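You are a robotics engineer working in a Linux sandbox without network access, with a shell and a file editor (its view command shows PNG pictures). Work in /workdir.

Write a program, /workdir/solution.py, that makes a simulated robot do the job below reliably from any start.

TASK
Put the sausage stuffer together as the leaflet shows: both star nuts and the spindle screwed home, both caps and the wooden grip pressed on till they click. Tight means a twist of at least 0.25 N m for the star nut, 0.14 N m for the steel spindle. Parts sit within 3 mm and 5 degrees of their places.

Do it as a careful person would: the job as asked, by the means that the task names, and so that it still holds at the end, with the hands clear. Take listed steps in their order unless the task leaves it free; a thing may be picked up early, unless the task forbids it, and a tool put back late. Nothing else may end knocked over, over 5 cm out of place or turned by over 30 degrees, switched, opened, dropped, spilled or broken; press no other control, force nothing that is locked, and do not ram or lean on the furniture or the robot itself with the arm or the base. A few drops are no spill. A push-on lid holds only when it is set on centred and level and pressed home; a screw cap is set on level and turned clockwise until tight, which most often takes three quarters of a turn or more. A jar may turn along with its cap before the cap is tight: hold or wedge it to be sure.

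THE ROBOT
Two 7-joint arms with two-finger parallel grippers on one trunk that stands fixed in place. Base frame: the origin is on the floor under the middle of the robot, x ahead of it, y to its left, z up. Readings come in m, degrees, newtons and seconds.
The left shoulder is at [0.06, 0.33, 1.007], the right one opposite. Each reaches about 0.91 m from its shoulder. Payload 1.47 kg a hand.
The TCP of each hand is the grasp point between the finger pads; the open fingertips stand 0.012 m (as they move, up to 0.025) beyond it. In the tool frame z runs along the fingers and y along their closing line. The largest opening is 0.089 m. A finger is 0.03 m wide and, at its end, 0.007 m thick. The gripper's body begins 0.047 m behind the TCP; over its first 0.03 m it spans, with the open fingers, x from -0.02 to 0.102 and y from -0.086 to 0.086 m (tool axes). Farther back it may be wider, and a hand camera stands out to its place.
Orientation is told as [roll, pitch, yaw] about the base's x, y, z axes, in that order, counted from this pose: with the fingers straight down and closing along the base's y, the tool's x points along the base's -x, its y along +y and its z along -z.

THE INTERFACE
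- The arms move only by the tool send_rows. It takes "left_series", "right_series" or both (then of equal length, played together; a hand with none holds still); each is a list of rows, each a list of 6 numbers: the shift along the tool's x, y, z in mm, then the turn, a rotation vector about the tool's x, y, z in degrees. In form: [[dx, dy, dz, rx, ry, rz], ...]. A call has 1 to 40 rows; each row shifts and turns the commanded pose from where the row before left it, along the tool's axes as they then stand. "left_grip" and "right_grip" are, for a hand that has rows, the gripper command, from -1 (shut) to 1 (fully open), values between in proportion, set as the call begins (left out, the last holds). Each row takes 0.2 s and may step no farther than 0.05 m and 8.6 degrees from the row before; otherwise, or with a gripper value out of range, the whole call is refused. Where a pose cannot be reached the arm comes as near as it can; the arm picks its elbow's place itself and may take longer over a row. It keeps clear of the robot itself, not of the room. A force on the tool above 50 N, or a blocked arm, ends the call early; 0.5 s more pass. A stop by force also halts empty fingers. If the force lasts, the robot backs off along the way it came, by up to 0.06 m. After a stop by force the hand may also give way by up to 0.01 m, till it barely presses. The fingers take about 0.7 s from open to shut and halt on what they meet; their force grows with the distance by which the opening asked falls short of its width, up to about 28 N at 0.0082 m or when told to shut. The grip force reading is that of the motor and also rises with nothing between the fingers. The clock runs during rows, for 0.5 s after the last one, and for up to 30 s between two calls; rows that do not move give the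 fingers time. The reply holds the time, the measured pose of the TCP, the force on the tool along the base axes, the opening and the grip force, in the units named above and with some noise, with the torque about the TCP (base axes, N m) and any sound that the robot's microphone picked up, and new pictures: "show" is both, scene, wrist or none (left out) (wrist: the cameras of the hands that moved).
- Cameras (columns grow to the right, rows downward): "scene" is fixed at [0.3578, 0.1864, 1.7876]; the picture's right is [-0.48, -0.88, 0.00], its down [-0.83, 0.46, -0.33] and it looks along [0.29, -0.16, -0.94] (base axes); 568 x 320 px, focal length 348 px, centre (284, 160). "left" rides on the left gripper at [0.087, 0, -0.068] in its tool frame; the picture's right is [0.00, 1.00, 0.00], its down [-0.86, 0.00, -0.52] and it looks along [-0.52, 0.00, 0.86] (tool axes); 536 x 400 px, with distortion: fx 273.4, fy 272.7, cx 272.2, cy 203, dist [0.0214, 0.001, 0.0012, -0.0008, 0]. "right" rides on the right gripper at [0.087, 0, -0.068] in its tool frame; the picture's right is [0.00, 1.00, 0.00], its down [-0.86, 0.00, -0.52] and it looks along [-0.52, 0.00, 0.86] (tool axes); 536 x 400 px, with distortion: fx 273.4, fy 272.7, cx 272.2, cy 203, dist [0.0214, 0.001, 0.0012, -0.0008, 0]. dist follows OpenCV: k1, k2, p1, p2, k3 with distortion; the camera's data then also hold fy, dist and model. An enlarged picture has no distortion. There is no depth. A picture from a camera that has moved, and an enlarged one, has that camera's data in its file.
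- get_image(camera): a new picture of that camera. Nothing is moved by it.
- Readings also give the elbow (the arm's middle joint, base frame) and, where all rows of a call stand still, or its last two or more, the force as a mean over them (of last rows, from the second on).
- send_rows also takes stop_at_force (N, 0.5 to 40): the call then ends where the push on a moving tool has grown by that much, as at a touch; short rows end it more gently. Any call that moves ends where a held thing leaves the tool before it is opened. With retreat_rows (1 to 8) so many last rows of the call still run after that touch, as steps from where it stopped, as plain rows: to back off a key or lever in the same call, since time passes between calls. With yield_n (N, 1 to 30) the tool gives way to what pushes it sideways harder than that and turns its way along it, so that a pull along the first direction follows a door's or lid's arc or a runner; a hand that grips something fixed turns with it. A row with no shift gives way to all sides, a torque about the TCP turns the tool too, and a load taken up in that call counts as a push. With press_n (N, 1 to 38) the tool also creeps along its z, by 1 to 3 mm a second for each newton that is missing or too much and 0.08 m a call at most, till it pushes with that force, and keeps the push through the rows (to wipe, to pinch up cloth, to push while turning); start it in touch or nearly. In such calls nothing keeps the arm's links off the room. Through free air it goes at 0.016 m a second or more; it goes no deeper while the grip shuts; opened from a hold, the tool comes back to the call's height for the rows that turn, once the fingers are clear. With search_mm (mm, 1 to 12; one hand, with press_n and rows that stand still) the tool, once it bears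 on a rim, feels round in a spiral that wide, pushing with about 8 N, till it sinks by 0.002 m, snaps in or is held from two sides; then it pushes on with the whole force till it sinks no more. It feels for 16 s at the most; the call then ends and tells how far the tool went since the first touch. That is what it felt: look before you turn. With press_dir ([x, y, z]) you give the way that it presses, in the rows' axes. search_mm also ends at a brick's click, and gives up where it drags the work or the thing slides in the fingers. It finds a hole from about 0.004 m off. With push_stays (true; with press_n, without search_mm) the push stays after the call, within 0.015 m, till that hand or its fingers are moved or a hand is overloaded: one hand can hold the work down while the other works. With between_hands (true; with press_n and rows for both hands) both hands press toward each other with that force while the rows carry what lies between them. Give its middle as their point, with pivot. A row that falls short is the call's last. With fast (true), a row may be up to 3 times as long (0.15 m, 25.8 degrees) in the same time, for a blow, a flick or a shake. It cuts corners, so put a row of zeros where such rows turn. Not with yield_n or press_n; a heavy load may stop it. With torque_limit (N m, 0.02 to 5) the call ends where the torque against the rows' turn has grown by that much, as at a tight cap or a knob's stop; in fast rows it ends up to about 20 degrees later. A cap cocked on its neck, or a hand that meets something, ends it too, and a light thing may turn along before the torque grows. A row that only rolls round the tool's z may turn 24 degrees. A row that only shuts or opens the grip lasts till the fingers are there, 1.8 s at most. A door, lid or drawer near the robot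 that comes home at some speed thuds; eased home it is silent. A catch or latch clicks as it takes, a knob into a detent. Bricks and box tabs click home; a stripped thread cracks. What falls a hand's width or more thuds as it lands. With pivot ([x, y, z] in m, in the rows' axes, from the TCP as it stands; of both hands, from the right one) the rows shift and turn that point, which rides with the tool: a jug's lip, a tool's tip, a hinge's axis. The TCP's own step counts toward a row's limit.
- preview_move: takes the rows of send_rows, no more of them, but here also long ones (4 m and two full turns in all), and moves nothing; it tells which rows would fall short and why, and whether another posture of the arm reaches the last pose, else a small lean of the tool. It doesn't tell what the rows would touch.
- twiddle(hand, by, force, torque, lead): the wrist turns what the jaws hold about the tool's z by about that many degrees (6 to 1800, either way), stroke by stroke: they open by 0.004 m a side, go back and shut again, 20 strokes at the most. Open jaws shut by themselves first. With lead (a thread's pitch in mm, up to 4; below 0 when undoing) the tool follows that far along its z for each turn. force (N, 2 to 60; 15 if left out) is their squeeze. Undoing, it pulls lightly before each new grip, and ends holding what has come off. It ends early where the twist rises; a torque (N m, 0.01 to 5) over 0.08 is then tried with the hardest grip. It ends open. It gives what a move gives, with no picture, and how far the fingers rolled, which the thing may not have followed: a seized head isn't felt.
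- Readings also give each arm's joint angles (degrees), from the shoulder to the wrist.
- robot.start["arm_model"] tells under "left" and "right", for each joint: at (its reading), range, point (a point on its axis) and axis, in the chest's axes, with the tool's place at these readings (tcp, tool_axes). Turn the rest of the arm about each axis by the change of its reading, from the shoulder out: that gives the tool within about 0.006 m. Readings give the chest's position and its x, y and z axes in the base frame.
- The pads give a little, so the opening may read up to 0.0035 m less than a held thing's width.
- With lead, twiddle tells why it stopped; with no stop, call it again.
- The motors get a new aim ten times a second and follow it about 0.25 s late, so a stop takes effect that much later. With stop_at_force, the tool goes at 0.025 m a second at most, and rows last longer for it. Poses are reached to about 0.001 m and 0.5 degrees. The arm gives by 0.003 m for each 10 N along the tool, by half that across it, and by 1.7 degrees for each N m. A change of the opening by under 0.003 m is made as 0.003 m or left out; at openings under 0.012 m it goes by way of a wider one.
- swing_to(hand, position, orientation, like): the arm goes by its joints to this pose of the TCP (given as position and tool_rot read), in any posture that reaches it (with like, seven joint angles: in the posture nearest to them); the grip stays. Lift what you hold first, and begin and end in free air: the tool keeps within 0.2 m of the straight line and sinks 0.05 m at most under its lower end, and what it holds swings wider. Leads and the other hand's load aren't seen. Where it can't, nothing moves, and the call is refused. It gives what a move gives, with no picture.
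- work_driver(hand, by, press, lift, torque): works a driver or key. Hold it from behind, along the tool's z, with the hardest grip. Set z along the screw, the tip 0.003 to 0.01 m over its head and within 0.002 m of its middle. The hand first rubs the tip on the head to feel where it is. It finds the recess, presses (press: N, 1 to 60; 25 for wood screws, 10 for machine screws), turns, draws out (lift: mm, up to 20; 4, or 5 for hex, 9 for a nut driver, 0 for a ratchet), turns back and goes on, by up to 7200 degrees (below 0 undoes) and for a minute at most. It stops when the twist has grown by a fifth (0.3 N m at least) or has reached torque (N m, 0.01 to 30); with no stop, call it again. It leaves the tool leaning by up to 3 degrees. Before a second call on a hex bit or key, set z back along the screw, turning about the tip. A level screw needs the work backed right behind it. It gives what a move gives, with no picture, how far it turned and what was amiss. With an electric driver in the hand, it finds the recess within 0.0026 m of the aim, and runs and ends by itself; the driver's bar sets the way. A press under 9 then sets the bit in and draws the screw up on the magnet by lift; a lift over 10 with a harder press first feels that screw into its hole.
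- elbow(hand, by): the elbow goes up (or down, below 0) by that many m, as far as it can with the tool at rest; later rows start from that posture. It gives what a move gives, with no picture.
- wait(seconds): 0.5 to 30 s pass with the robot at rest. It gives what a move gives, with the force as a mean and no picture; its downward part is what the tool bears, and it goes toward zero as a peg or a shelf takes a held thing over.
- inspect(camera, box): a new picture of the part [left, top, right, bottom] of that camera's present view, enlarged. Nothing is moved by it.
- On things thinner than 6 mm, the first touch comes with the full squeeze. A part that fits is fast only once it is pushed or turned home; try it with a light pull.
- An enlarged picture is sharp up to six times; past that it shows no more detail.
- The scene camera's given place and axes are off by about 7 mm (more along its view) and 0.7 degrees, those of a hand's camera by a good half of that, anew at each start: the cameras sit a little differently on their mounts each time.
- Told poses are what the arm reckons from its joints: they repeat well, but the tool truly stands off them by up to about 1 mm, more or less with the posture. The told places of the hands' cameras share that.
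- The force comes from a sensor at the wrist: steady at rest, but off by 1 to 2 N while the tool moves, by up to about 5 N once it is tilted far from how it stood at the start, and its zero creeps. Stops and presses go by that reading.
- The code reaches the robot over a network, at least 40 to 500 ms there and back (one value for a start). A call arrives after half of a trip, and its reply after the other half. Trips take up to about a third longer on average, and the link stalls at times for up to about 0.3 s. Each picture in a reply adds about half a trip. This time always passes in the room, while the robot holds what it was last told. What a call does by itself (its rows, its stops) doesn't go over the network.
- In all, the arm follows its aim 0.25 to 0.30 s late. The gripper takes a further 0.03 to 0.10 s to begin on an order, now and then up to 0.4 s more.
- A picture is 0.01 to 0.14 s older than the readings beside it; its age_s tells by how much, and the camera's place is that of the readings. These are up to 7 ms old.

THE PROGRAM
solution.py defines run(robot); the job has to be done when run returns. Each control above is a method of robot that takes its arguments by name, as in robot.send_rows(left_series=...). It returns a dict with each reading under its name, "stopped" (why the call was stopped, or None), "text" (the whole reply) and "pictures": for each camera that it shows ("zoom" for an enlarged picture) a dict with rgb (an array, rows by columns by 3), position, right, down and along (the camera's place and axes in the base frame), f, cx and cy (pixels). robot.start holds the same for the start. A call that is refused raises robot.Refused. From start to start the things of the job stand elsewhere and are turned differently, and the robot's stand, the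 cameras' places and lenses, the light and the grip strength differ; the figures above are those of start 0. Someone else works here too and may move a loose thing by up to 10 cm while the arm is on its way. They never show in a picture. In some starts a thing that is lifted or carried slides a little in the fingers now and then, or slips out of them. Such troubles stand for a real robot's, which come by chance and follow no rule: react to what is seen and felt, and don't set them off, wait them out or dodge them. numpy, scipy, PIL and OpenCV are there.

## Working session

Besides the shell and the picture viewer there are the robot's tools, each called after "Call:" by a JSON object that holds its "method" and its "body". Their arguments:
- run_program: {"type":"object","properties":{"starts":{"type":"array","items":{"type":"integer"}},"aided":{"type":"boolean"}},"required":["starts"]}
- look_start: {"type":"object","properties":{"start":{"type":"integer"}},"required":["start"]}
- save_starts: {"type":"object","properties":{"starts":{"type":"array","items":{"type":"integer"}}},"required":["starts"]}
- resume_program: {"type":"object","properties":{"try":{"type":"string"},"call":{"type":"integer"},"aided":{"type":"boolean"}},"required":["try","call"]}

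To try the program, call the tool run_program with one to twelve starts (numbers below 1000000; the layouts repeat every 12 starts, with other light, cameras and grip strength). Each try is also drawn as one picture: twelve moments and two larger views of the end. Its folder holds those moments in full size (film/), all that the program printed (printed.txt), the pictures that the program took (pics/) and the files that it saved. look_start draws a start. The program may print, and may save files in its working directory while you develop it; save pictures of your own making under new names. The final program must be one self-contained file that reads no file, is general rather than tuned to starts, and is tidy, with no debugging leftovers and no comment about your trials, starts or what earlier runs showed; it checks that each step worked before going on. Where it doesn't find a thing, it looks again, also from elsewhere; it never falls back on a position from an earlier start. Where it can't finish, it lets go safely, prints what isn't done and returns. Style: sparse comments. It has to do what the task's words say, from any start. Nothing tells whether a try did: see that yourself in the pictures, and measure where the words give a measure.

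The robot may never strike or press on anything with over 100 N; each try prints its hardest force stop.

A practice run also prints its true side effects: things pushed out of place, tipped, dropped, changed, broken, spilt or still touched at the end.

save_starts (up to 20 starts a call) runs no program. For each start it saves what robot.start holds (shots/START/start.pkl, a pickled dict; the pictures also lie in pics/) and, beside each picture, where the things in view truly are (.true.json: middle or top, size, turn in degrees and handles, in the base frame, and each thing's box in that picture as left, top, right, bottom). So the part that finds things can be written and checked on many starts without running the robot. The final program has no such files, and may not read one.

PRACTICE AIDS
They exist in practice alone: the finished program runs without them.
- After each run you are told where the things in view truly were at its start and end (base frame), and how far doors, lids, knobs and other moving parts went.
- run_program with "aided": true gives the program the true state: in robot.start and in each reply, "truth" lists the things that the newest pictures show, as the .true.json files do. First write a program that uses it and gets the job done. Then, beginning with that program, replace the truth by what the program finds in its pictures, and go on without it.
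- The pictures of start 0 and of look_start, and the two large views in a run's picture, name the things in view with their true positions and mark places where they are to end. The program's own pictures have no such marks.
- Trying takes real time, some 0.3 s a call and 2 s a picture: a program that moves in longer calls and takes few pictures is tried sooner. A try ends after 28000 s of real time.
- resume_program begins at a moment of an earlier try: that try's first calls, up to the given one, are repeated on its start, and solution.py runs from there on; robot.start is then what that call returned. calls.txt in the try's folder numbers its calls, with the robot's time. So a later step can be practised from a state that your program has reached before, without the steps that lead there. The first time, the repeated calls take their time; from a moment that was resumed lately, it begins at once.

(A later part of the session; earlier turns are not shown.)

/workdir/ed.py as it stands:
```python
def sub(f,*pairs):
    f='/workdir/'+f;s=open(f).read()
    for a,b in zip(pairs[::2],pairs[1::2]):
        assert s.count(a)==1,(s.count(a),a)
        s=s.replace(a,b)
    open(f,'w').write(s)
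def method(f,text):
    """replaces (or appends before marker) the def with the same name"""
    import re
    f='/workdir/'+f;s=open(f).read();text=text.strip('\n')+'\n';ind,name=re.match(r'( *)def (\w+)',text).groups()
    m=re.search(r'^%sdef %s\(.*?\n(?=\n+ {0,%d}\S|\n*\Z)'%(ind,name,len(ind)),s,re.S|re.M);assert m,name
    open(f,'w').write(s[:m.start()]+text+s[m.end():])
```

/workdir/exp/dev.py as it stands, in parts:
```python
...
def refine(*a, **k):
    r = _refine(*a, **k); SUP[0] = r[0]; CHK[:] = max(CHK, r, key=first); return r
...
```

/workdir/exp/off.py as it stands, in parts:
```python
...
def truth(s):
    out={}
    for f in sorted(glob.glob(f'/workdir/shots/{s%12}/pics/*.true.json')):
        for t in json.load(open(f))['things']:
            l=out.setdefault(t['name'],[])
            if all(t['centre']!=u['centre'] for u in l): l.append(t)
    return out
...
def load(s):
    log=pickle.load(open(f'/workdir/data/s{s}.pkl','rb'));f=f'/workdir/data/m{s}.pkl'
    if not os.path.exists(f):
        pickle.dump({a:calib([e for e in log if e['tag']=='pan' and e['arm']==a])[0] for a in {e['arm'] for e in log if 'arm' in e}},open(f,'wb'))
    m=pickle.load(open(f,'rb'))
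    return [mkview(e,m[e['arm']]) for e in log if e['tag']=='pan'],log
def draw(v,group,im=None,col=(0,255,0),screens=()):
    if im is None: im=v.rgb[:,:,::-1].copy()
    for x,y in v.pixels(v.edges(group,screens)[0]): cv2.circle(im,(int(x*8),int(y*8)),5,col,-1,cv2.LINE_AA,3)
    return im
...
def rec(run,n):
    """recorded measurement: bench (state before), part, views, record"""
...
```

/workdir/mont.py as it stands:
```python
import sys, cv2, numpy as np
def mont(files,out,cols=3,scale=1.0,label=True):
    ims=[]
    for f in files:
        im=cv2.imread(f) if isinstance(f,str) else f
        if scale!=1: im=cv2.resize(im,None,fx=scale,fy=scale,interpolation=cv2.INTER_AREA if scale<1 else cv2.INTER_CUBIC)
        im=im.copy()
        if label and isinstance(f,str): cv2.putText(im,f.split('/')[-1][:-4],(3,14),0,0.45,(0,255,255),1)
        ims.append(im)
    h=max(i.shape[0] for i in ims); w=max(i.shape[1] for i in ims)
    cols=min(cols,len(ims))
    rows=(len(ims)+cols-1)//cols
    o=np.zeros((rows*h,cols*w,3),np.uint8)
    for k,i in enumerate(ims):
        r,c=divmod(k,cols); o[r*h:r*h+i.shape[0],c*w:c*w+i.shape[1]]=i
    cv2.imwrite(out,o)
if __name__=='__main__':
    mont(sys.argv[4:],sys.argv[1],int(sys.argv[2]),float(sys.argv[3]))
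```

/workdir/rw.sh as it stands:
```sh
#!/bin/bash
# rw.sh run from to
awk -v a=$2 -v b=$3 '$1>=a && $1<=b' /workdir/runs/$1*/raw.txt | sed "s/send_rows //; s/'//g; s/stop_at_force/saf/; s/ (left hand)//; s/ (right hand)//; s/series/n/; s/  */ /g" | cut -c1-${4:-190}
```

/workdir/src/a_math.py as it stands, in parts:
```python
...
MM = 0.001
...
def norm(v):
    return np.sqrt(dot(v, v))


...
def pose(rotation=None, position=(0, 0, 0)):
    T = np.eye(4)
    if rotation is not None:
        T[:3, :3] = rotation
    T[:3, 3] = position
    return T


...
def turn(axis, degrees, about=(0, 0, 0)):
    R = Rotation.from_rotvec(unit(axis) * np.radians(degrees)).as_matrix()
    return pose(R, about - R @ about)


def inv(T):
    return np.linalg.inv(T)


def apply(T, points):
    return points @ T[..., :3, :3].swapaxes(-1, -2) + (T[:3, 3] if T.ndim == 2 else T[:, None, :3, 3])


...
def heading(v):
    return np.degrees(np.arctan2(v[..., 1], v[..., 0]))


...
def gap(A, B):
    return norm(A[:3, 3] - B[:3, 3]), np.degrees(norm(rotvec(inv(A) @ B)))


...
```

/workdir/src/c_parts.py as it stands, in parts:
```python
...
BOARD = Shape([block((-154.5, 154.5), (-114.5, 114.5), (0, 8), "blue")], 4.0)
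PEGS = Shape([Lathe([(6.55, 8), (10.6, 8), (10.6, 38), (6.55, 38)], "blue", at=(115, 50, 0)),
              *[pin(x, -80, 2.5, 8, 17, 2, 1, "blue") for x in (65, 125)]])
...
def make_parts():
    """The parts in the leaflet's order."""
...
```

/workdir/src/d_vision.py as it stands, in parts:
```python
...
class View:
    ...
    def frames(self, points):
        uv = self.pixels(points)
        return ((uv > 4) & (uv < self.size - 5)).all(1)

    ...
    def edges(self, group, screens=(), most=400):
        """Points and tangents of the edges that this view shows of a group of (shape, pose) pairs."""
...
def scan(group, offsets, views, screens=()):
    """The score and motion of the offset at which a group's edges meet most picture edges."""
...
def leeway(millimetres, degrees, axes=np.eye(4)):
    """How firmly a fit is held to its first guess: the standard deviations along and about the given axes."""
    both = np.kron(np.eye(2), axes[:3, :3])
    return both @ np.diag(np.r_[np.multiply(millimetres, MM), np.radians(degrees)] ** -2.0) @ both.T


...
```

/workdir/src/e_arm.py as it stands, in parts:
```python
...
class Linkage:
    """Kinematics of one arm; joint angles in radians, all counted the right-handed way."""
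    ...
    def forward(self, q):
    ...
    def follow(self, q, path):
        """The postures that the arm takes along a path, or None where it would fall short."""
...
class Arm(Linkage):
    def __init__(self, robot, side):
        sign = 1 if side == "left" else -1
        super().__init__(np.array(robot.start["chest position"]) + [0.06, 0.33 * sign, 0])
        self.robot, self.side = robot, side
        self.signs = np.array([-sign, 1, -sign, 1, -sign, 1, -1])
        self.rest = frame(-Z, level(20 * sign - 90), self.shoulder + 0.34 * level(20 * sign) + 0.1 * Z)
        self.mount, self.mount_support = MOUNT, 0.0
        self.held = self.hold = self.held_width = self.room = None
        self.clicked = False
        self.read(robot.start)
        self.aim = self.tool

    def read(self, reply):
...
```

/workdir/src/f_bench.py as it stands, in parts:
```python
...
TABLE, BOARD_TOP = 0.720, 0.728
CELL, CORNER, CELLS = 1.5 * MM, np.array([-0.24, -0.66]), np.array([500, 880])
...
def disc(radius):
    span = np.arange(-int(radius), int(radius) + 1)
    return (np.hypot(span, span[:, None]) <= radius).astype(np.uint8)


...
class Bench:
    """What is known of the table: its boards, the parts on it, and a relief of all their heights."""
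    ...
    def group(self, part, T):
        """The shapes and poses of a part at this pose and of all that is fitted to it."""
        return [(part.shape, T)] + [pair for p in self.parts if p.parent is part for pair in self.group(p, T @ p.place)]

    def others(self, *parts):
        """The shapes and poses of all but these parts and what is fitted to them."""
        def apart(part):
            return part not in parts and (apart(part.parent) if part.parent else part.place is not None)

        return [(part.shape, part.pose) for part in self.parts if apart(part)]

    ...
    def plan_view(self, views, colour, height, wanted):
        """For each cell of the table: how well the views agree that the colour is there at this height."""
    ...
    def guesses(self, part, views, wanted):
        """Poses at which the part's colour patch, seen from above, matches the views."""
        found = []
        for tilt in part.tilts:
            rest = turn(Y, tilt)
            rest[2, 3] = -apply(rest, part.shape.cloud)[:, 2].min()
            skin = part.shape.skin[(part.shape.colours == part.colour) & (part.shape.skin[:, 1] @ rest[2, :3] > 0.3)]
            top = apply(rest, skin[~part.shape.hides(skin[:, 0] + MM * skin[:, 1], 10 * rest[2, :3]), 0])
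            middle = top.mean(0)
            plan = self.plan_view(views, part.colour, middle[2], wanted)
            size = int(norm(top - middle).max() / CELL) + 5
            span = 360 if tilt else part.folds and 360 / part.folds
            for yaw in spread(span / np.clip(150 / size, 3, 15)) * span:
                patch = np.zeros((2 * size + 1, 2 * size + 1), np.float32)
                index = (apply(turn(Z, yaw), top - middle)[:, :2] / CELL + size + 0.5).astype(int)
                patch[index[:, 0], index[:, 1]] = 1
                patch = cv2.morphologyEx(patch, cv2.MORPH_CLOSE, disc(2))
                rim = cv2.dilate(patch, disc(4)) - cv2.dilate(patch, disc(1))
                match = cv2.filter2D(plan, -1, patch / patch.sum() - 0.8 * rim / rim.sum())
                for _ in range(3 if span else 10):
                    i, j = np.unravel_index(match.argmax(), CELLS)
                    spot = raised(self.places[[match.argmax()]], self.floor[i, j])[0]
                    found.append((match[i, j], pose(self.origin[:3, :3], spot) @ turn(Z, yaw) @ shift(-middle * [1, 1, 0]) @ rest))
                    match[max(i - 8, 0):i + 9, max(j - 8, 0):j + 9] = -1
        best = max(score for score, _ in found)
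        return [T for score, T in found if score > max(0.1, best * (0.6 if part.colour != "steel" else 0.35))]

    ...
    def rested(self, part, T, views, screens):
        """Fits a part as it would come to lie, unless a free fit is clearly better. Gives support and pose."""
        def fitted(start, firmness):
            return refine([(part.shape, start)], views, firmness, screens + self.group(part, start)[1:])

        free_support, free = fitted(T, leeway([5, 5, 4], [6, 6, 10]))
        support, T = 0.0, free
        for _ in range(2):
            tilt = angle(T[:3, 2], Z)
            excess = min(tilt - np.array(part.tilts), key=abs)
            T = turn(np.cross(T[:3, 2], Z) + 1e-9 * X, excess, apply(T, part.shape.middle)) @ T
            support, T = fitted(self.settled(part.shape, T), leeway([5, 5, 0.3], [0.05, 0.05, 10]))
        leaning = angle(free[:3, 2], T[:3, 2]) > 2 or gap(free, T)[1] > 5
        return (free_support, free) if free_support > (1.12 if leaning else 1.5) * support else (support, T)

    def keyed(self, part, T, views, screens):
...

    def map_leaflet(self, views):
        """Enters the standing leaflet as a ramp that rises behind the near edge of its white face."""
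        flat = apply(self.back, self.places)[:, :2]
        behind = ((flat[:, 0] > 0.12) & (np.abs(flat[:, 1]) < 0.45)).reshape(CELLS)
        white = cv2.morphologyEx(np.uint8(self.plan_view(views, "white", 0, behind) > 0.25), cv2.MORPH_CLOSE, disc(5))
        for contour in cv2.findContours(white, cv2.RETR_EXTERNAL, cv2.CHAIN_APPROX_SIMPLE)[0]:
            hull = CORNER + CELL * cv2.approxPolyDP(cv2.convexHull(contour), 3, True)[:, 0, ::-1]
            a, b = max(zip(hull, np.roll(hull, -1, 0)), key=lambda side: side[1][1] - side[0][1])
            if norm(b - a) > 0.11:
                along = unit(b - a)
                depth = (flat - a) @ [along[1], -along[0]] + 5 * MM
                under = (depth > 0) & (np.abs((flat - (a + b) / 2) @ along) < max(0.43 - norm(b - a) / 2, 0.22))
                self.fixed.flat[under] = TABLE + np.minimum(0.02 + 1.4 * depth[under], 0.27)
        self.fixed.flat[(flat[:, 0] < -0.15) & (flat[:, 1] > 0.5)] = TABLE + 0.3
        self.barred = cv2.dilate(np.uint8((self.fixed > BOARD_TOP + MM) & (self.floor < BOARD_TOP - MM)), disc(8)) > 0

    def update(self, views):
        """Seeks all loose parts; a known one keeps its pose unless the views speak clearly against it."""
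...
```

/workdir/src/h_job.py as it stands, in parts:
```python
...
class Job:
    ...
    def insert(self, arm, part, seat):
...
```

```bash
cd /workdir; export OMP_NUM_THREADS=1 OPENBLAS_NUM_THREADS=1; cat > /tmp/a.py <<'E'
exec(open('/workdir/exp/off.py').read())
ck=pickle.load(open('runs/027_start135/ck918.pkl','rb'))
for T in ck['bench']['boards']: print(T[:3,3],heading(T[:3,0]), apply(inv(T),ck['places'][10][1][:3,3])*1e3)
for s in (133,):
    P=pickle.load(open(f'runs/027_start{s}/paths.pkl','rb'));E=[]
    k=0
    for side,q,T,path,qe,tool in P:
        L=Linkage(np.array([.06,.33 if side=='left' else -.33,1.007]))
        f=L.follow(q,path)
        if f and np.degrees(np.abs(f[-1]-qe).max())>15 and k<25:
            k+=1;print(side,len(path),np.round(gap(L.forward(qe)[0],tool),3),np.degrees(q).round(),np.degrees(qe).round(),np.degrees(f[-1]).round())
E
python3 /tmp/a.py
```

```text
[0.67 0.26 0.72] -45.015679915521396 [ 60.25 106.2    8.33]
[0.25 0.68 0.72] -45.041140870887276 [650.33 106.34   8.53]
right 23 [ 0.   82.51] [-20. -26.  -0. 119.  -0.  87.   0.] [-13.   1.  22. 112. -21.  41. -41.] [-14.   2.  23. 112. -22.  41.  42.]
right 16 [  0.  111.2] [-11.  22.  30.  90. -11.  39.  -1.] [ 17.  16.  25.  94. -33.  51. -56.] [ 17.  17.  26.  94. -33.  51.  56.]
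right 28 [ 0.   42.13] [ -9. -27.  -8. 119.  -4.  87.  -4.] [  4.  19.   2. 113. -21.  26. -21.] [  2.  19.   4. 113. -21.  26.  21.]
right 10 [ 0.   73.43] [  4.  19.   2. 113. -21.  26. -21.] [ 15.  27.  -0. 109. -28.  24. -37.] [ 21.  27.  -7. 110. -22.  23.  32.]
right 4 [ 0.   58.72] [ 15.  27.  -0. 109. -28.  24. -37.] [ 11.  30.   7.  93. -13.  43. -29.] [23. 30. -7. 94. -3. 42. 23.]
right 12 [ 0.   54.58] [ 11.  30.   7.  94. -13.  43. -29.] [  8.  36.   5. 101. -14.  30. -27.] [ 16.  36.  -4. 101.  -5.  28.  21.]
right 9 [ 0.   59.25] [  9.  37.   4. 101. -14.  29. -29.] [  9.  40.   3. 100. -15.  26. -30.] [ 19.  40.  -7. 101.  -1.  25.  20.]
right 5 [ 0.   57.71] [  9.  40.   3. 100. -15.  26. -30.] [  9.  37.   4. 101. -14.  28. -29.] [ 20.  38.  -9. 101.   0.  28.  19.]
right 33 [  0.   144.68] [  9.  37.   4. 101. -14.  28. -29.] [ -2.  56.  48.  73. -26.  73. 108.] [   4.   51.   37.   74.  -16.   70. -113.]
right 36 [ 0.  28.8] [ 28.  24. -21.  67.   4.  76. -15.] [ 26.  37. -15. 101.   8.  29. -14.] [ 30.  38. -20. 101.  13.  29.  11.]
right 28 [ 0.   28.22] [ 26.  37. -15. 101.   8.  29. -14.] [ 26.  41. -14. 101.   9.  25. -14.] [ 30.  43. -19. 100.  16.  25.   9.]
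right 4 [ 0.   29.19] [ 26.  41. -14. 101.   9.  25. -14.] [ 26.  37. -15. 101.   7.  29. -15.] [ 32.  38. -21. 101.  15.  30.  10.]
right 20 [ 0.   65.01] [ 26.  37. -15. 101.   7.  29. -15.] [  9.   4. -10. 110.  19.  39.  32.] [ 18.   5. -19. 109.  20.  39. -33.]
right 15 [  0.   124.61] [  9.   4. -10. 110.  19.  39.  32.] [ 24.   4.   4. 107. -29.  51. -62.] [ 23.   4.   5. 107. -29.  51.  63.]
right 14 [ 0.  85.2] [ 24.   4.   4. 107. -28.  51. -62.] [ 27.  37.   8.  64. -25.  54. -43.] [ 29.  37.   5.  64. -23.  54.  42.]
right 40 [ 0.   13.57] [ 27.  37.   8.  63. -26.  55. -43.] [  1. -27. -16. 119.  -7.  88.  -7.] [ 14. -30. -24. 119. -12.  89.  12.]
right 28 [ 0.   32.82] [  1. -27. -16. 119.  -7.  88.  -7.] [ 12.  20.  -6. 113. -14.  25. -16.] [ 10.  19.  -4. 113. -16.  25.  18.]
right 10 [ 0.   61.92] [ 12.  20.  -6. 113. -14.  25. -16.] [ 22.  28.  -8. 110. -20.  23. -31.] [ 27.  28. -14. 110. -15.  22.  28.]
right 4 [ 0.   49.09] [ 22.  28.  -8. 110. -20.  23. -31.] [ 17.  30.  -1.  94.  -7.  42. -24.] [ 28.  30. -14.  94.   3.  42.  19.]
right 12 [ 0.   42.17] [ 17.  30.  -1.  94.  -7.  42. -24.] [ 14.  36.  -1. 101.  -7.  29. -21.] [ 20.  36.  -9. 101.   2.  28.  16.]
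right 9 [ 0.   49.07] [ 15.  37.  -3. 101.  -7.  28. -24.] [ 15.  40.  -3. 101.  -7.  25. -24.] [ 23.  41. -12. 101.   5.  25.  16.]
right 5 [ 0.   48.27] [ 15.  40.  -3. 101.  -7.  25. -24.] [ 15.  37.  -3. 101.  -7.  28. -24.] [ 25.  38. -13. 101.   6.  28.  16.]
right 33 [  0.   137.79] [ 15.  37.  -3. 101.  -7.  27. -24.] [  1.  53.  41.  72. -20.  72. 111.] [   7.   50.   31.   73.  -11.   70. -116.]
right 36 [  0.   165.24] [  3.  66. 120.  42. -76. 129.  89.] [  2.  92. 103.  50. -85. 101.  97.] [  3.  98. 116.  51. -98. 107. -97.]
right 21 [  0.   161.55] [  5.  65. 113.  41. -71. 124.  89.] [  8.  87.  97.  40. -78.  99.  99.] [  9.  92. 111.  41. -92. 104. -98.]
```

```bash
cd /workdir; export OMP_NUM_THREADS=1 OPENBLAS_NUM_THREADS=1; cat > /tmp/a.py <<'E'
exec(open('/workdir/exp/off.py').read())
ims=[]
for n in (136,138):
    b,p,vs,d=rec('027_start135',n)
    for v in vs: ims.append(draw(v,[(PEGS,b.boards[0]),(BOARD,b.boards[0])]))
b,p,vs,d=rec('027_start135',112)
for v in vs:
    if v.frames(b.boards[0][None,:3,3]).all() and len(ims)<6: ims.append(cv2.resize(draw(v,[(PEGS,b.boards[0]),(BOARD,b.boards[0])]),(536,400)))
cv2.imwrite('v/a.png',np.vstack([np.hstack(ims[:3]),np.hstack(ims[3:6])]))
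print([ (u['centre'],u['yaw']) for k in ('press parts board','steel spindle') for u in truth(3)[k]])
E
python3 /tmp/a.py
```

```text
Traceback (most recent call last):
  File "/tmp/a.py", line 9, in <module>
    cv2.imwrite('v/a.png',np.vstack([np.hstack(ims[:3]),np.hstack(ims[3:6])]))
                                                        ~~~~~~~~~^^^^^^^^^^
ValueError: all the input array dimensions except for the concatenation axis must match exactly, but along dimension 0, the array at index 0 has size 396 and the array at index 1 has size 400
```

View /workdir/v/a.png

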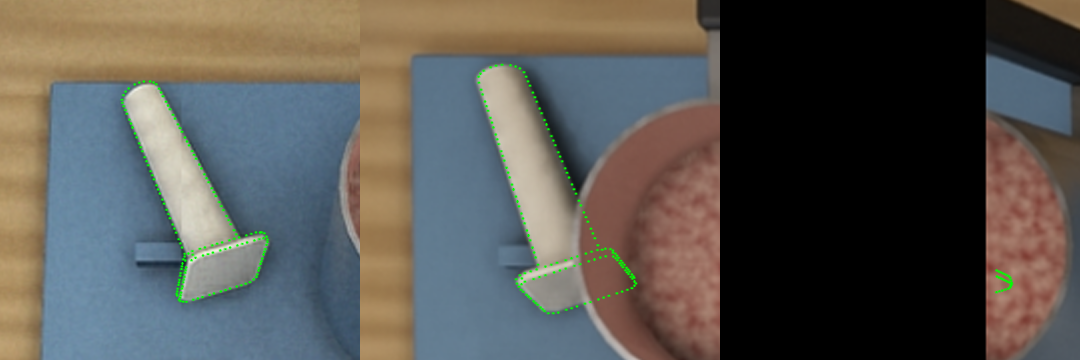

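```bash
cd /workdir; export OMP_NUM_THREADS=1 OPENBLAS_NUM_THREADS=1; cat >> exp/off.py <<'E'
def sheet(ims,cols=3,f='/workdir/v/a.png',size=(536,400)):
    ims=[cv2.resize(i,size,interpolation=cv2.INTER_AREA) for i in ims];ims+=[ims[0]*0]*(-len(ims)%cols)
    cv2.imwrite(f,np.vstack([np.hstack(ims[i:i+cols]) for i in range(0,len(ims),cols)]))
E
sed -i 's/^cv2.imwrite.*/sheet(ims)/' /tmp/a.py; python3 /tmp/a.py
```

```text
[([0.668, 0.265, 0.739], -45.0), ([0.785, 0.219, 0.783], -45.0)]
```

View /workdir/v/a.png

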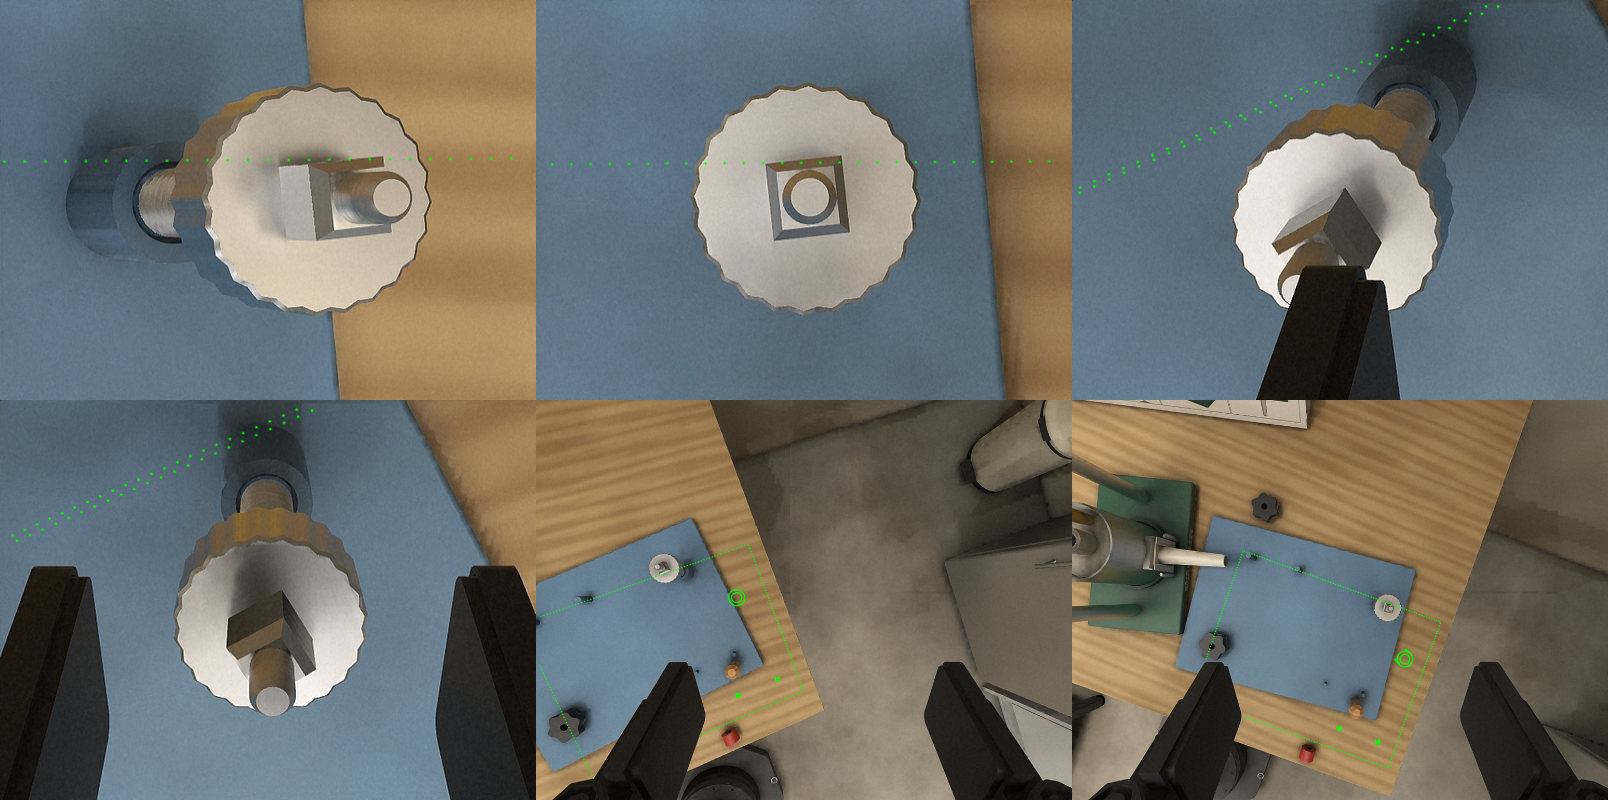

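```bash
cd /workdir; export OMP_NUM_THREADS=1 OPENBLAS_NUM_THREADS=1; cat > exp/moves.py <<'E'
"""when did things move (not in hand)?"""
import pickle,glob,sys,numpy as np
for run in sys.argv[1:]:
    last={};print(run)
    for f in sorted(glob.glob(f'/workdir/runs/{run}*/r*_*.pkl')):
        d=pickle.load(open(f,'rb'))
        for u in d['truth']:
            if u['name'] in ('star nut','spacer tube'): continue
            w=last.get(u['name'])
            if w and np.linalg.norm(np.subtract(u['centre'],w['centre']))>.004 and ('board' in u['name'] or 'base' in u['name'] or not any(a[5] for a in d['before']['arms']) and 'over' not in f): print(' ',f[-14:],d['before']['n'],u['name'],w['centre'],w['yaw'],'->',u['centre'],u['yaw'],u['tilt'])
            last[u['name']]=u
E
python3 exp/moves.py 027_start135 027_start132 027_start133 027_start134 027_start138 027_start143 | cut -c1-150
```

```text
027_start135
  5/r026_see.pkl 174 white piston [0.609, 0.226, 0.771] -146.0 -> [0.609, 0.226, 0.746] -146.0 0
  5/r067_see.pkl 336 green crossbar [0.636, 0.29, 0.744] -45.0 -> [0.689, 0.235, 0.744] -45.0 0
  5/r069_see.pkl 346 press parts board [0.668, 0.265, 0.739] -45.0 -> [0.67, 0.343, 0.739] -37.0 0
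  /r072_hold.pkl 353 press parts board [0.67, 0.343, 0.739] -37.0 -> [0.666, 0.334, 0.739] -40.0 0
  073_survey.pkl 394 green crossbar [0.693, 0.234, 0.752] -44.0 -> [0.693, 0.232, 0.744] -45.0 0
  5/r140_see.pkl 941 press parts board [0.665, 0.333, 0.739] -40.0 -> [0.668, 0.343, 0.739] -36.0 0
027_start132
  2/r026_see.pkl 145 white piston [0.579, -0.013, 0.753] 179.0 -> [0.58, -0.013, 0.738] 179.0 0
  2/r103_see.pkl 732 steel spindle [0.758, 0.048, 0.966] 54.0 -> [0.758, 0.051, 0.888] 54.0 0
  2/r121_see.pkl 940 red wheel cap [0.553, 0.053, 0.746] 60.0 -> [0.554, 0.052, 0.731] 71.0 86
027_start133
  3/r017_see.pkl 108 white nozzle [0.588, 0.068, 0.748] 180.0 -> [0.588, 0.068, 0.733] 180.0 6
  3/r032_see.pkl 168 white piston [0.581, 0.055, 0.753] -30.0 -> [0.581, 0.056, 0.738] -30.0 0
  041_survey.pkl 245 yellow vent cap [0.697, -0.201, 0.776] -105.0 -> [0.698, -0.2, 0.741] -105.0 0
  3/r119_see.pkl 734 steel spindle [0.726, 0.121, 0.965] 92.0 -> [0.727, 0.12, 0.888] 91.0 0
  3/r134_see.pkl 892 red wheel cap [0.58, -0.198, 0.737] -90.0 -> [0.654, -0.151, 0.737] -89.0 0
027_start134
  4/r026_see.pkl 151 white piston [0.557, 0.078, 0.752] 150.0 -> [0.557, 0.077, 0.738] 150.0 0
  042_survey.pkl 257 white piston [0.558, 0.078, 0.762] 150.0 -> [0.566, 0.083, 0.738] 172.0 0
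  042_survey.pkl 257 yellow vent cap [0.535, 0.092, 0.772] -88.0 -> [0.54, 0.087, 0.747] -65.0 0
  4/r112_see.pkl 845 steel spindle [0.621, 0.038, 0.745] 84.0 -> [0.612, 0.039, 0.733] 14.0 82
  4/r120_see.pkl 883 steel spindle [0.78, 0.126, 0.967] -99.0 -> [0.781, 0.125, 0.888] -103.0 0
027_start138
  8/r033_see.pkl 213 white piston [0.594, -0.075, 0.772] 1.0 -> [0.594, -0.075, 0.746] 0.0 0
  8/r038_see.pkl 229 yellow vent cap [0.804, -0.31, 0.733] -88.0 -> [0.812, -0.242, 0.733] -86.0 0
027_start143
  3/r026_see.pkl 142 white piston [0.291, 0.738, 0.761] 90.0 -> [0.292, 0.739, 0.746] 90.0 0
  101_survey.pkl 589 steel spindle [0.753, 0.184, 0.756] -116.0 -> [0.762, 0.179, 0.741] -93.0 82
  108_survey.pkl 655 steel spindle [0.746, 0.181, 0.756] -106.0 -> [0.742, 0.172, 0.741] 13.0 82
  115_survey.pkl 721 steel spindle [0.742, 0.171, 0.756] 13.0 -> [0.741, 0.172, 0.741] 14.0 82
  122_survey.pkl 787 steel spindle [0.741, 0.171, 0.757] 14.0 -> [0.741, 0.172, 0.741] 14.0 82
```

```bash
cd /workdir; export OMP_NUM_THREADS=1 OPENBLAS_NUM_THREADS=1; sed -i 's/self.signs = np.array(\[-sign, 1, -sign, 1, -sign, 1, -1\])/self.signs = np.resize([-sign, 1], 7)/' src/e_arm.py; cat > /tmp/a.py <<'E'
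exec(open('/workdir/exp/off.py').read())
import collections
R=collections.defaultdict(list);H=collections.defaultdict(list)
for f in sorted(glob.glob('runs/027*/r*_see.pkl')):
    b,p,vs,d=rec(0,f)
    for q,(fitted,T) in zip(b.parts,d['after']['places']): q.place=T
    sc=b.others(p,d['held'])+b.group(p,p.pose)[1:]
    s=[refine([(p.shape,p.pose)],[v],leeway([.5]*3,[.05]*3),sc,reaches=(1.2,.7))[0] for v in vs]
    n=[len(v.edges([(p.shape,p.pose)],sc)[0]) for v in vs]
    if len(vs)==2:
        R[p.name+(' host' if d['held'] else '')].append(s[1])
        if s[1]<.3 or s[1]<.7*s[0] or min(n)<60: print(f[-18:],p.name,d['held'] and d['held'].name,np.array(s),n)
for k,v in R.items(): print(k,len(v),np.sort(v)[:4],np.median(v).round(2))
E
time python3 /tmp/a.py; for n in canister nozzle vent piston tube crossbar star spindle handwheel red wooden; do echo -n "$n: "; cat runs/02[1-7]*/out.txt | awk -v n=$n '/^ pick/{c=($2==n)} /^  hold/&&c{print $3}' | sort | tr '\n' ' ' | cut -c1-150; echo; done
```

```text
rt132/r058_see.pkl tube None [0.73 0.78] [36, 138]
rt132/r061_see.pkl base tube [0.51 0.5 ] [67, 52]
rt132/r070_see.pkl base crossbar [0.47 0.35] [112, 50]
rt132/r096_see.pkl spindle None [0.28 0.27] [312, 305]
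rt133/r023_see.pkl canister nozzle [0.44 0.3 ] [117, 58]
rt133/r037_see.pkl vent cap None [0.65 0.68] [48, 183]
rt133/r047_see.pkl vent cap None [0.57 0.68] [45, 183]
rt133/r134_see.pkl red cap None [0.74 0.01] [186, 188]
rt134/r017_see.pkl canister nozzle [0.38 0.27] [84, 58]
rt134/r055_see.pkl tube None [0.59 0.73] [27, 139]
rt134/r058_see.pkl base tube [0.57 0.37] [147, 89]
rt134/r076_see.pkl base crossbar [0.53 0.32] [124, 53]
rt134/r093_see.pkl star nut None [0.57 0.  ] [219, 269]
rt134/r107_see.pkl spindle None [0.3  0.25] [318, 349]
rt134/r113_see.pkl spindle None [0.29 0.23] [330, 337]
rt135/r017_see.pkl canister nozzle [0.52 0.49] [155, 47]
rt135/r067_see.pkl crossbar None [0.61 0.19] [319, 352]
rt135/r080_see.pkl base crossbar [0.51 0.45] [51, 90]
rt138/r024_see.pkl canister nozzle [0.53 0.11] [86, 3]
rt138/r038_see.pkl vent cap None [0.63 0.01] [183, 183]
rt138/r079_see.pkl tube None [0.02 0.03] [319, 313]
rt138/r082_see.pkl tube None [0.28 0.28] [328, 314]
rt143/r070_see.pkl base crossbar [0.51 0.44] [58, 66]
rt143/r110_see.pkl spindle None [0.26 0.28] [327, 339]
rt143/r117_see.pkl spindle None [0.28 0.28] [324, 338]
rt143/r124_see.pkl spindle None [0.27 0.29] [326, 338]
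canister 14 [0.4 0.4 0.4 0.4] 0.42
base host 37 [0.32 0.35 0.37 0.39] 0.51
nozzle 14 [0.57 0.6  0.63 0.64] 0.67
canister host 12 [0.11 0.27 0.3  0.31] 0.4
piston 34 [0.47 0.55 0.57 0.57] 0.64
vent cap 16 [0.01 0.6  0.65 0.65] 0.68
piston host 6 [0.46 0.51 0.58 0.68] 0.63
tube 27 [0.03 0.28 0.38 0.71] 0.8
crossbar 12 [0.19 0.57 0.64 0.64] 0.7
star nut 38 [0.   0.53 0.54 0.56] 0.63
spindle 23 [0.23 0.25 0.27 0.28] 0.38
crossbar host 4 [0.52 0.63 0.66 0.73] 0.64
handwheel 6 [0.49 0.5  0.53 0.61] 0.57
spindle host 6 [0.35 0.36 0.4  0.47] 0.44
red cap 10 [0.01 0.56 0.61 0.66] 0.7
wooden grip 6 [0.57 0.6  0.63 0.65] 0.64
handwheel host 3 [0.57 0.58 0.61] 0.58
canister: 0.24 0.33 0.43 0.43 0.44 0.45 0.46 0.46 0.48 0.48 0.50 0.51 0.51 0.56 

nozzle: 0.54 0.56 0.57 0.62 0.65 0.66 0.67 0.68 0.69 0.70 0.70 0.70 0.74 0.74 

vent: 0.64 0.64 0.66 0.66 0.67 0.71 0.72 0.72 0.74 0.76 0.76 0.77 0.79 0.81 

piston: 0.32 0.33 0.34 0.37 0.42 0.44 0.47 0.51 0.51 0.51 0.53 0.54 0.55 0.56 0.56 0.57 0.57 0.57 0.57 0.59 0.60 0.60 0.60 0.61 0.63 

tube: 0.65 0.67 0.69 0.69 0.70 0.71 0.71 0.71 0.72 0.73 0.75 0.75 0.76 0.76 0.78 0.78 0.79 0.81 0.81 0.82 0.84 0.85 0.85 0.86 

crossbar: 0.30 0.31 0.32 0.52 0.56 0.58 0.65 0.69 0.71 0.71 0.72 0.75 0.78 

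star: 0.59 0.59 0.60 0.61 0.62 0.63 0.63 0.65 0.65 0.68 0.69 0.69 0.70 0.70 0.71 0.71 0.72 0.73 0.73 0.73 0.74 0.75 0.75 0.76 0.76 0.76 0.76 0.77 0.79 

spindle: 0.36 0.39 0.40 0.41 0.42 0.42 0.45 0.46 0.46 0.47 0.47 0.48 0.48 0.49 0.50 0.52 0.54 0.54 0.56 

handwheel: 0.56 0.56 0.61 0.61 0.61 0.62 0.62 0.63 0.65 0.66 0.66 

red: 0.64 0.68 0.69 0.70 0.75 0.76 0.77 0.79 0.81 0.82 0.83 0.86 

wooden: 0.67 0.69 0.69 0.69 0.72 0.74 0.75 0.76 0.77 0.77 

real	0m27.299s
user	0m25.415s
sys	0m1.277s
```

```bash
cd /workdir; export OMP_NUM_THREADS=1 OPENBLAS_NUM_THREADS=1; cat > exp/show.py <<'E'
"""show.py run:n[:view] ...  -> v/a.png with the fitted outline"""
exec(open('/workdir/exp/off.py').read())
ims=[]
for a in sys.argv[1:]:
    run,n,*k=a.split(':');b,p,vs,d=rec(run,int(n))
    for q,(fitted,T) in zip(b.parts,d['after']['places']): q.parent,q.place=q.host if fitted else None,T
    arm=[x for x in d['after']['arms'] if x[0]==d['after']['active']][0]
    survey=len(vs)>4
    g=b.others() if survey else b.group(p,arm[3]@arm[6]) if d['held'] is p else [(p.shape,p.pose)]
    for v in ([vs[int(k[0])]] if k else vs): ims.append(draw(v,g,screens=[] if survey or d['held'] is p else b.others(p)+b.group(p,p.pose)[1:]))
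sheet(ims,*((2,'v/a.png',(1032,760)) if survey else (min(3,len(ims)),)))
E
python3 exp/show.py 027_start134:113 027_start143:110:1 027_start138:82 027_start138:6
```

```text
(no output)
```

View /workdir/v/a.png

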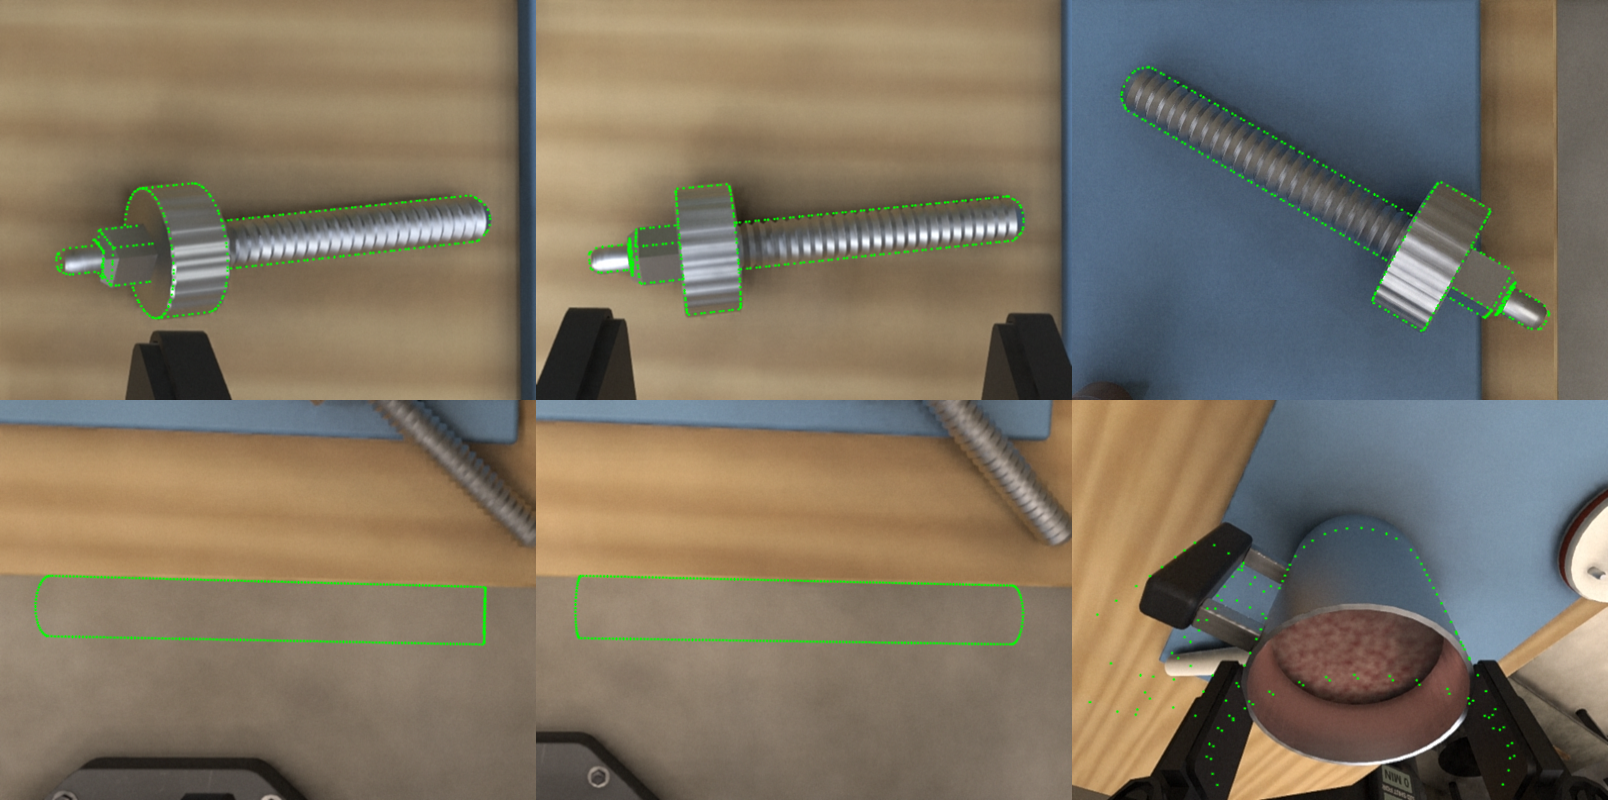

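```bash
cd /workdir; export OMP_NUM_THREADS=1 OPENBLAS_NUM_THREADS=1; ./rw.sh 027_start138 60 75 220; ./rw.sh 027_start134 212 218; ./rw.sh 023 478 486; grep -h "^  hold" runs/02[1-7]*/out.txt | sed 's/[][]/ /g' | awk '{d=sqrt($5*$5+$6*$6+$7*$7); r=sqrt($8*$8+$9*$9+$10*$10); if(d>2.5||r>4)print}' | cut -c1-150; cat > /tmp/a.py <<'E'
import resource
def m(t): print(t,resource.getrusage(0).ru_maxrss//1024,'MB',round(time.process_time(),1))
exec(open('/workdir/exp/off.py').read());cv2.setNumThreads(1);m('import')
b,_,vs,d=rec('027_start138',1);b=Bench(b.origin,make_parts());m('views')
import cProfile,pstats
pr=cProfile.Profile();pr.enable();b.update(vs);pr.disable();m('update');pstats.Stats(pr).sort_stats('cumtime').print_stats(22)
E
python3 /tmp/a.py | cut -c1-140
```

```text
60 {n: 13, saf: 8} t192 [670.6 398.3 807.5] F [-0.2 0. 0.1] Mz -0.01 w 88.8 g 0.2 
61 {n: 1, grip: -1.0} t194 [670.5 398. 807.9] F [-2. -0.7 1.6] Mz -0.06 w 84.5 g 27.4 
62 wait {seconds: 0.5} t195 [670.5 398. 807.9] F [-1.5 -0.8 -0.1] Mz 0.0 w 84.5 g 27.7 
63 {n: 5} t197 [672. 398.3 835.8] F [0.4 0.8 1.6] Mz 0.0 w 84.5 g 21.6 
64 wait {seconds: 0.5} t199 [670.5 397.7 836. ] F [-0.7 -0.2 2.4] Mz -0.07 w 84.5 g 26.9 
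66 {n: 1} t201 [670.3 397.4 836. ] F [-0.6 -0.9 2.6] Mz -0.04 w 84.5 g 27.1 
67 {n: 2} t202 [670.8 397.7 834.3] F [-5.3 -1.3 16.1] Mz -0.03 w 84.5 g 27.5 
68 {n: 19} t207 [ 608.2 389.5 1182.7] F [ 0.5 0.1 -6.3] Mz -0.01 w 84.5 g 27.4 
69 swing_to {hand: left, position: [0.61, 0.39, 1.18], orientation: [0.01, 0.0, 127.05], like: [-5.36, 25.7, -1.79, 45.72, 0.82, 108.59, -59.67]} t208 [ 607.9 391.3 1183.6] F [-0.1 -0.2 -6.5] Mz -0.01 w 84.5 g 27.2 
70 {n: 40} t217 [672. 398.3 825.6] F [-3.3 0.4 7.5] Mz -0.08 w 84.5 g 27.2 
71 wait {seconds: 0.5} t218 [672.7 398.3 825.7] F [-0.9 -0.3 4.1] Mz -0.06 w 84.5 g 27.3 
73 {n: 18, saf: 3} t220 [672.1 397.7 825.9] F [-0.9 -0.1 -2.2] Mz -0.01 w 84.5 g 26.9 row 1: TOUCH 
74 {n: 1, grip: 1.0} t222 [673.4 397.9 826.1] F [ 0.1 0.3 -0.2] Mz -0.02 w 88.8 g 0.1 
75 {n: 4} t223 [672.8 397.6 864.5] F [-0.3 0.3 -0.1] Mz -0.02 w 88.8 g 0.1 
212 {n: 1, grip: -1.0} t372 [560.9 76.8 766. ] F [-0.7 0.2 0.3] Mz -0.01 w 27.6 g 27.6 
213 wait {seconds: 0.5} t373 [560.9 76.8 766.1] F [-0.4 0.3 0.3] Mz 0.0 w 27.6 g 27.8 
214 {n: 5} t374 [560.7 77.1 790.5] F [-0.4 0.3 -0.5] Mz 0.01 w 27.6 g 27.5 
215 wait {seconds: 0.5} t376 [560.7 77.1 790.3] F [-0.3 0.3 -0.6] Mz 0.0 w 27.6 g 27.8 
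217 {n: 28} t378 [581.8 82.9 847.9] F [-0.4 0.1 0. ] Mz 0.01 w 0.0 g 21.8 row 5: the held thing left the tool 
218 {n: 1, grip: -0.14} t380 [581.8 83. 847.7] F [-0.5 0.1 0. ] Mz -0.01 w 38.0 g 0.1 
478 {n: 6, saf: 8} t1002 [564.3 537.5 765.8] F [ 0.1 -0.1 -0.3] Mz 0.0 w 16.5 g 0.1 
479 {n: 1, grip: -1.0} t1003 [564.4 537.6 765.8] F [ 0. -0.3 2. ] Mz -0.01 w 6.0 g 23.0 
480 wait {seconds: 0.5} t1004 [564.4 537.6 765.8] F [ 0.3 -0.3 2.4] Mz -0.01 w 6.0 g 23.1 
481 {n: 5} t1006 [564.1 537.8 790.7] F [ 0.2 -0.2 -0.7] Mz -0.01 w 6.0 g 23.6 
482 wait {seconds: 0.5} t1007 [564. 537.8 790.2] F [ 0.2 -0.1 -0.8] Mz -0.01 w 6.0 g 23.6 
484 {n: 31} t1012 [625.4 293.9 948.1] F [ 0.1 -0.1 -0.1] Mz 0.0 w 0.0 g 17.5 row 21: the held thing left the tool {heard: thud}
  hold r41 0.56 w28.1  -0.1 -0.   0.3   -1.2  0.5  5.4  err  -0.6 -0.1 -0.5  tilt 0.8/0 yaw -179.4/180
  hold r9 0.56 w84.4  -0.4 -0.2 11.8    0.1 -0.3 -1.4  err  0.9 0.6 0.1  tilt 0.3/0 yaw 60.5/61
  hold r41 0.61 w28.1  -0.1  0.1  0.4   -0.1 -0.2  4.4  err  -0.4  0.   0.3  tilt 0.3/0 yaw -144.6/-146
  hold r62 0.84 w16.8   0.1 -0.   2.9    0.   0.3 -0.   err  0.1 0.4 0.1  tilt 0.4/1 yaw 43.7/-53
  hold r68 0.31 w29.9  -0.7 -0.1 -0.1   -0.2 -4.5  0.   err  -53.5  53.9   5.8  tilt 4.7/4 yaw 134.8/-45
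  hold r71 0.32 w29.9  -0.6  0.1  1.    -0.1 -6.7  0.1  err  -41.  -66.8  11.4  tilt 6.8/8 yaw -121.5/59
  hold r72 0.30 w29.9  -0.  -0.1  0.2    0.  -5.3 -0.1  err  -56.5  55.6   7.2  tilt 5.0/5 yaw 135.5/-44
  hold r81 0.69 w25.5  0.4 0.1 1.7   -0.5 -0.9  3.9  err   0.9 -0.3  0.9  tilt 0.9/0 yaw -125.5/54
  hold r142 0.52 w31.9  9.2 0.3 0.    -1.1 21.2  1.3  err  0.8 0.2 1.5  tilt 21.1/21 yaw 13.7/-81
  hold r7 0.33 w84.5  -1.9  0.1 15.1   -0.2 -0.1  0.1  err  -1.  -1.9  3.1  tilt 0.3/0 yaw -87.7/-86
  hold r41 0.63 w27.6   0.3 -0.  -0.2   -0.3 -0.2 -5.7  err  0.5 0.6 0.2  tilt 0.1/0 yaw 89.7/90
import 113 MB 0.9
views 289 MB 1.3
update 478 MB 80.0
         12158466 function calls in 79.464 seconds

   Ordered by: cumulative time
   List reduced from 263 to 22 due to restriction <22>

   ncalls  tottime  percall  cumtime  percall filename:lineno(function)
        1    0.001    0.001   80.256   80.256 /workdir/src/f_bench.py:198(update)
       16    0.025    0.002   80.061    5.004 /workdir/src/f_bench.py:153(seek)
       16    0.420    0.026   34.324    2.145 /workdir/src/f_bench.py:65(guesses)
       84    0.001    0.000   24.758    0.295 /workdir/src/f_bench.py:146(rated)
     9090    0.497    0.000   24.195    0.003 /workdir/src/d_vision.py:63(shows)
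     8268    1.398    0.000   22.799    0.003 /workdir/src/d_vision.py:71(edges)
       84    0.006    0.000   22.765    0.271 /workdir/src/f_bench.py:107(rested)
     1214   22.464    0.019   22.464    0.019 {filter2D}
      252    0.003    0.000   21.680    0.086 /workdir/src/f_bench.py:109(fitted)
      252    0.500    0.002   21.677    0.086 /workdir/src/d_vision.py:136(refine)
    38504    2.248    0.000   21.534    0.001 /workdir/src/b_solids.py:136(hides)
     1926    0.050    0.000   20.576    0.011 /workdir/src/d_vision.py:119(scan)
    59669    5.567    0.000   12.067    0.000 /workdir/src/b_solids.py:92(blocks)
     3647    4.309    0.001   11.065    0.003 /workdir/src/d_vision.py:103(response)
        1    0.014    0.014   10.396   10.396 /workdir/src/f_bench.py:168(map_boards)
       25    0.456    0.018   10.100    0.404 /workdir/src/f_bench.py:55(plan_view)
    51513    6.740    0.000    6.769    0.000 /workdir/src/d_vision.py:42(pixels)
     7128    1.158    0.000    6.095    0.001 /workdir/src/d_vision.py:83(trace)
   119338    4.723    0.000    5.965    0.000 /workdir/src/b_solids.py:74(covers)
     1494    2.125    0.001    4.794    0.003 /workdir/src/d_vision.py:46(likeness)
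    19266    2.660    0.000    3.945    0.000 /workdir/src/b_solids.py:50(blocks)
   445944    3.584    0.000    3.584    0.000 {method 'reduce' of 'numpy.ufunc' objects}
```

```bash
cd /workdir; cat > /tmp/e.py <<'E'
import sys;sys.path.insert(0,'/workdir')
from ed import *
B='src/f_bench.py'
sub(B,'''            plan = self.plan_view(views, part.colour, middle[2], wanted)
            size = int(norm(top - middle).max() / CELL) + 5
''','''            plan = self.plan_view(views, part.colour, middle[2], wanted)
            left, near, width, depth = cv2.boundingRect(np.uint8(plan >= min(plan.max(), 0.2)))
            plan = plan[near:near + depth, left:left + width]
            size = int(norm(top - middle).max() / CELL) + 5
''','''                match = cv2.filter2D(plan, -1, patch / patch.sum() - 0.8 * rim / rim.sum())
''','''                match = np.zeros(CELLS, np.float32)
                match[near:near + depth, left:left + width] = cv2.filter2D(
                    plan, -1, patch / patch.sum() - 0.8 * rim / rim.sum(), borderType=cv2.BORDER_CONSTANT)
''',
'''        return (free_support, free) if free_support > (1.12 if leaning else 1.5) * support else (support, T)
''','''        return (free_support, free) if part.grasps and free_support > (1.12 if leaning else 1.5) * support else (support, T)

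    def seated(self, part, views):
        """Fits a part somewhere on the way into its seat. Gives support and pose."""
        seat, screens = part.host.pose @ part.seat, self.others(part)
        heights = Z * np.arange(-2 * MM, min(part.entry + 4 * MM, 0.04), MM)[:, None]
        starts = [seat @ turn(Z, yaw) for yaw in (range(0, 360 // part.folds, 10) if part.thread else [0])]
        starts += [scan(self.group(part, T), heights, views, screens)[1] @ T for T in starts]
        firmness = leeway([0.7, 0.7, 2], [0.05, 0.05, 10])
        return max((refine(self.group(part, T), views, firmness, screens) for T in starts), key=first)
''',
'''    def map_leaflet(self, views):
        """Enters the standing leaflet as a ramp that rises behind the near edge of its white face."""
''','''    def map_table(self, views):
        wood = np.uint8(self.plan_view(views, "table", 0, np.ones(CELLS)) > 0.4)
        hull = cv2.convexHull(cv2.findNonZero(cv2.morphologyEx(wood, cv2.MORPH_OPEN, disc(4)) | (self.floor > TABLE + MM)))
        self.barred |= cv2.fillConvexPoly(np.zeros(CELLS, np.uint8), hull, 1) == 0

    def map_leaflet(self, views):
        """Enters the standing leaflet as a ramp that rises behind the near edge of its white face."""
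''')
E
python3 /tmp/e.py; export OMP_NUM_THREADS=1 OPENBLAS_NUM_THREADS=1; cat > /tmp/a.py <<'E'
exec(open('/workdir/exp/off.py').read());cv2.setNumThreads(1)
ims=[]
for run in ['027_start132','027_start133','027_start134','027_start135','027_start138','027_start143','026_start129','026_start130','0*_start17']:
    fs=sorted(glob.glob(f'runs/{run}/r*_survey.pkl'))
    if not fs: continue
    b,_,vs,d=rec(0,fs[0]);t=time.time()
    w=b.plan_view(vs,'table',0,np.ones(CELLS));b.map_table(vs);print(time.time()-t)
    ims.append(np.uint8(np.dstack([b.barred*120,w*255,w*255]))[::-1,::-1])
sheet(ims,3,size=(528,300))
E
python3 /tmp/a.py
```

```text
1.8660240173339844
1.8478384017944336
1.961540937423706
1.7806835174560547
1.6345391273498535
1.9061012268066406
2.1008331775665283
2.059154987335205
```

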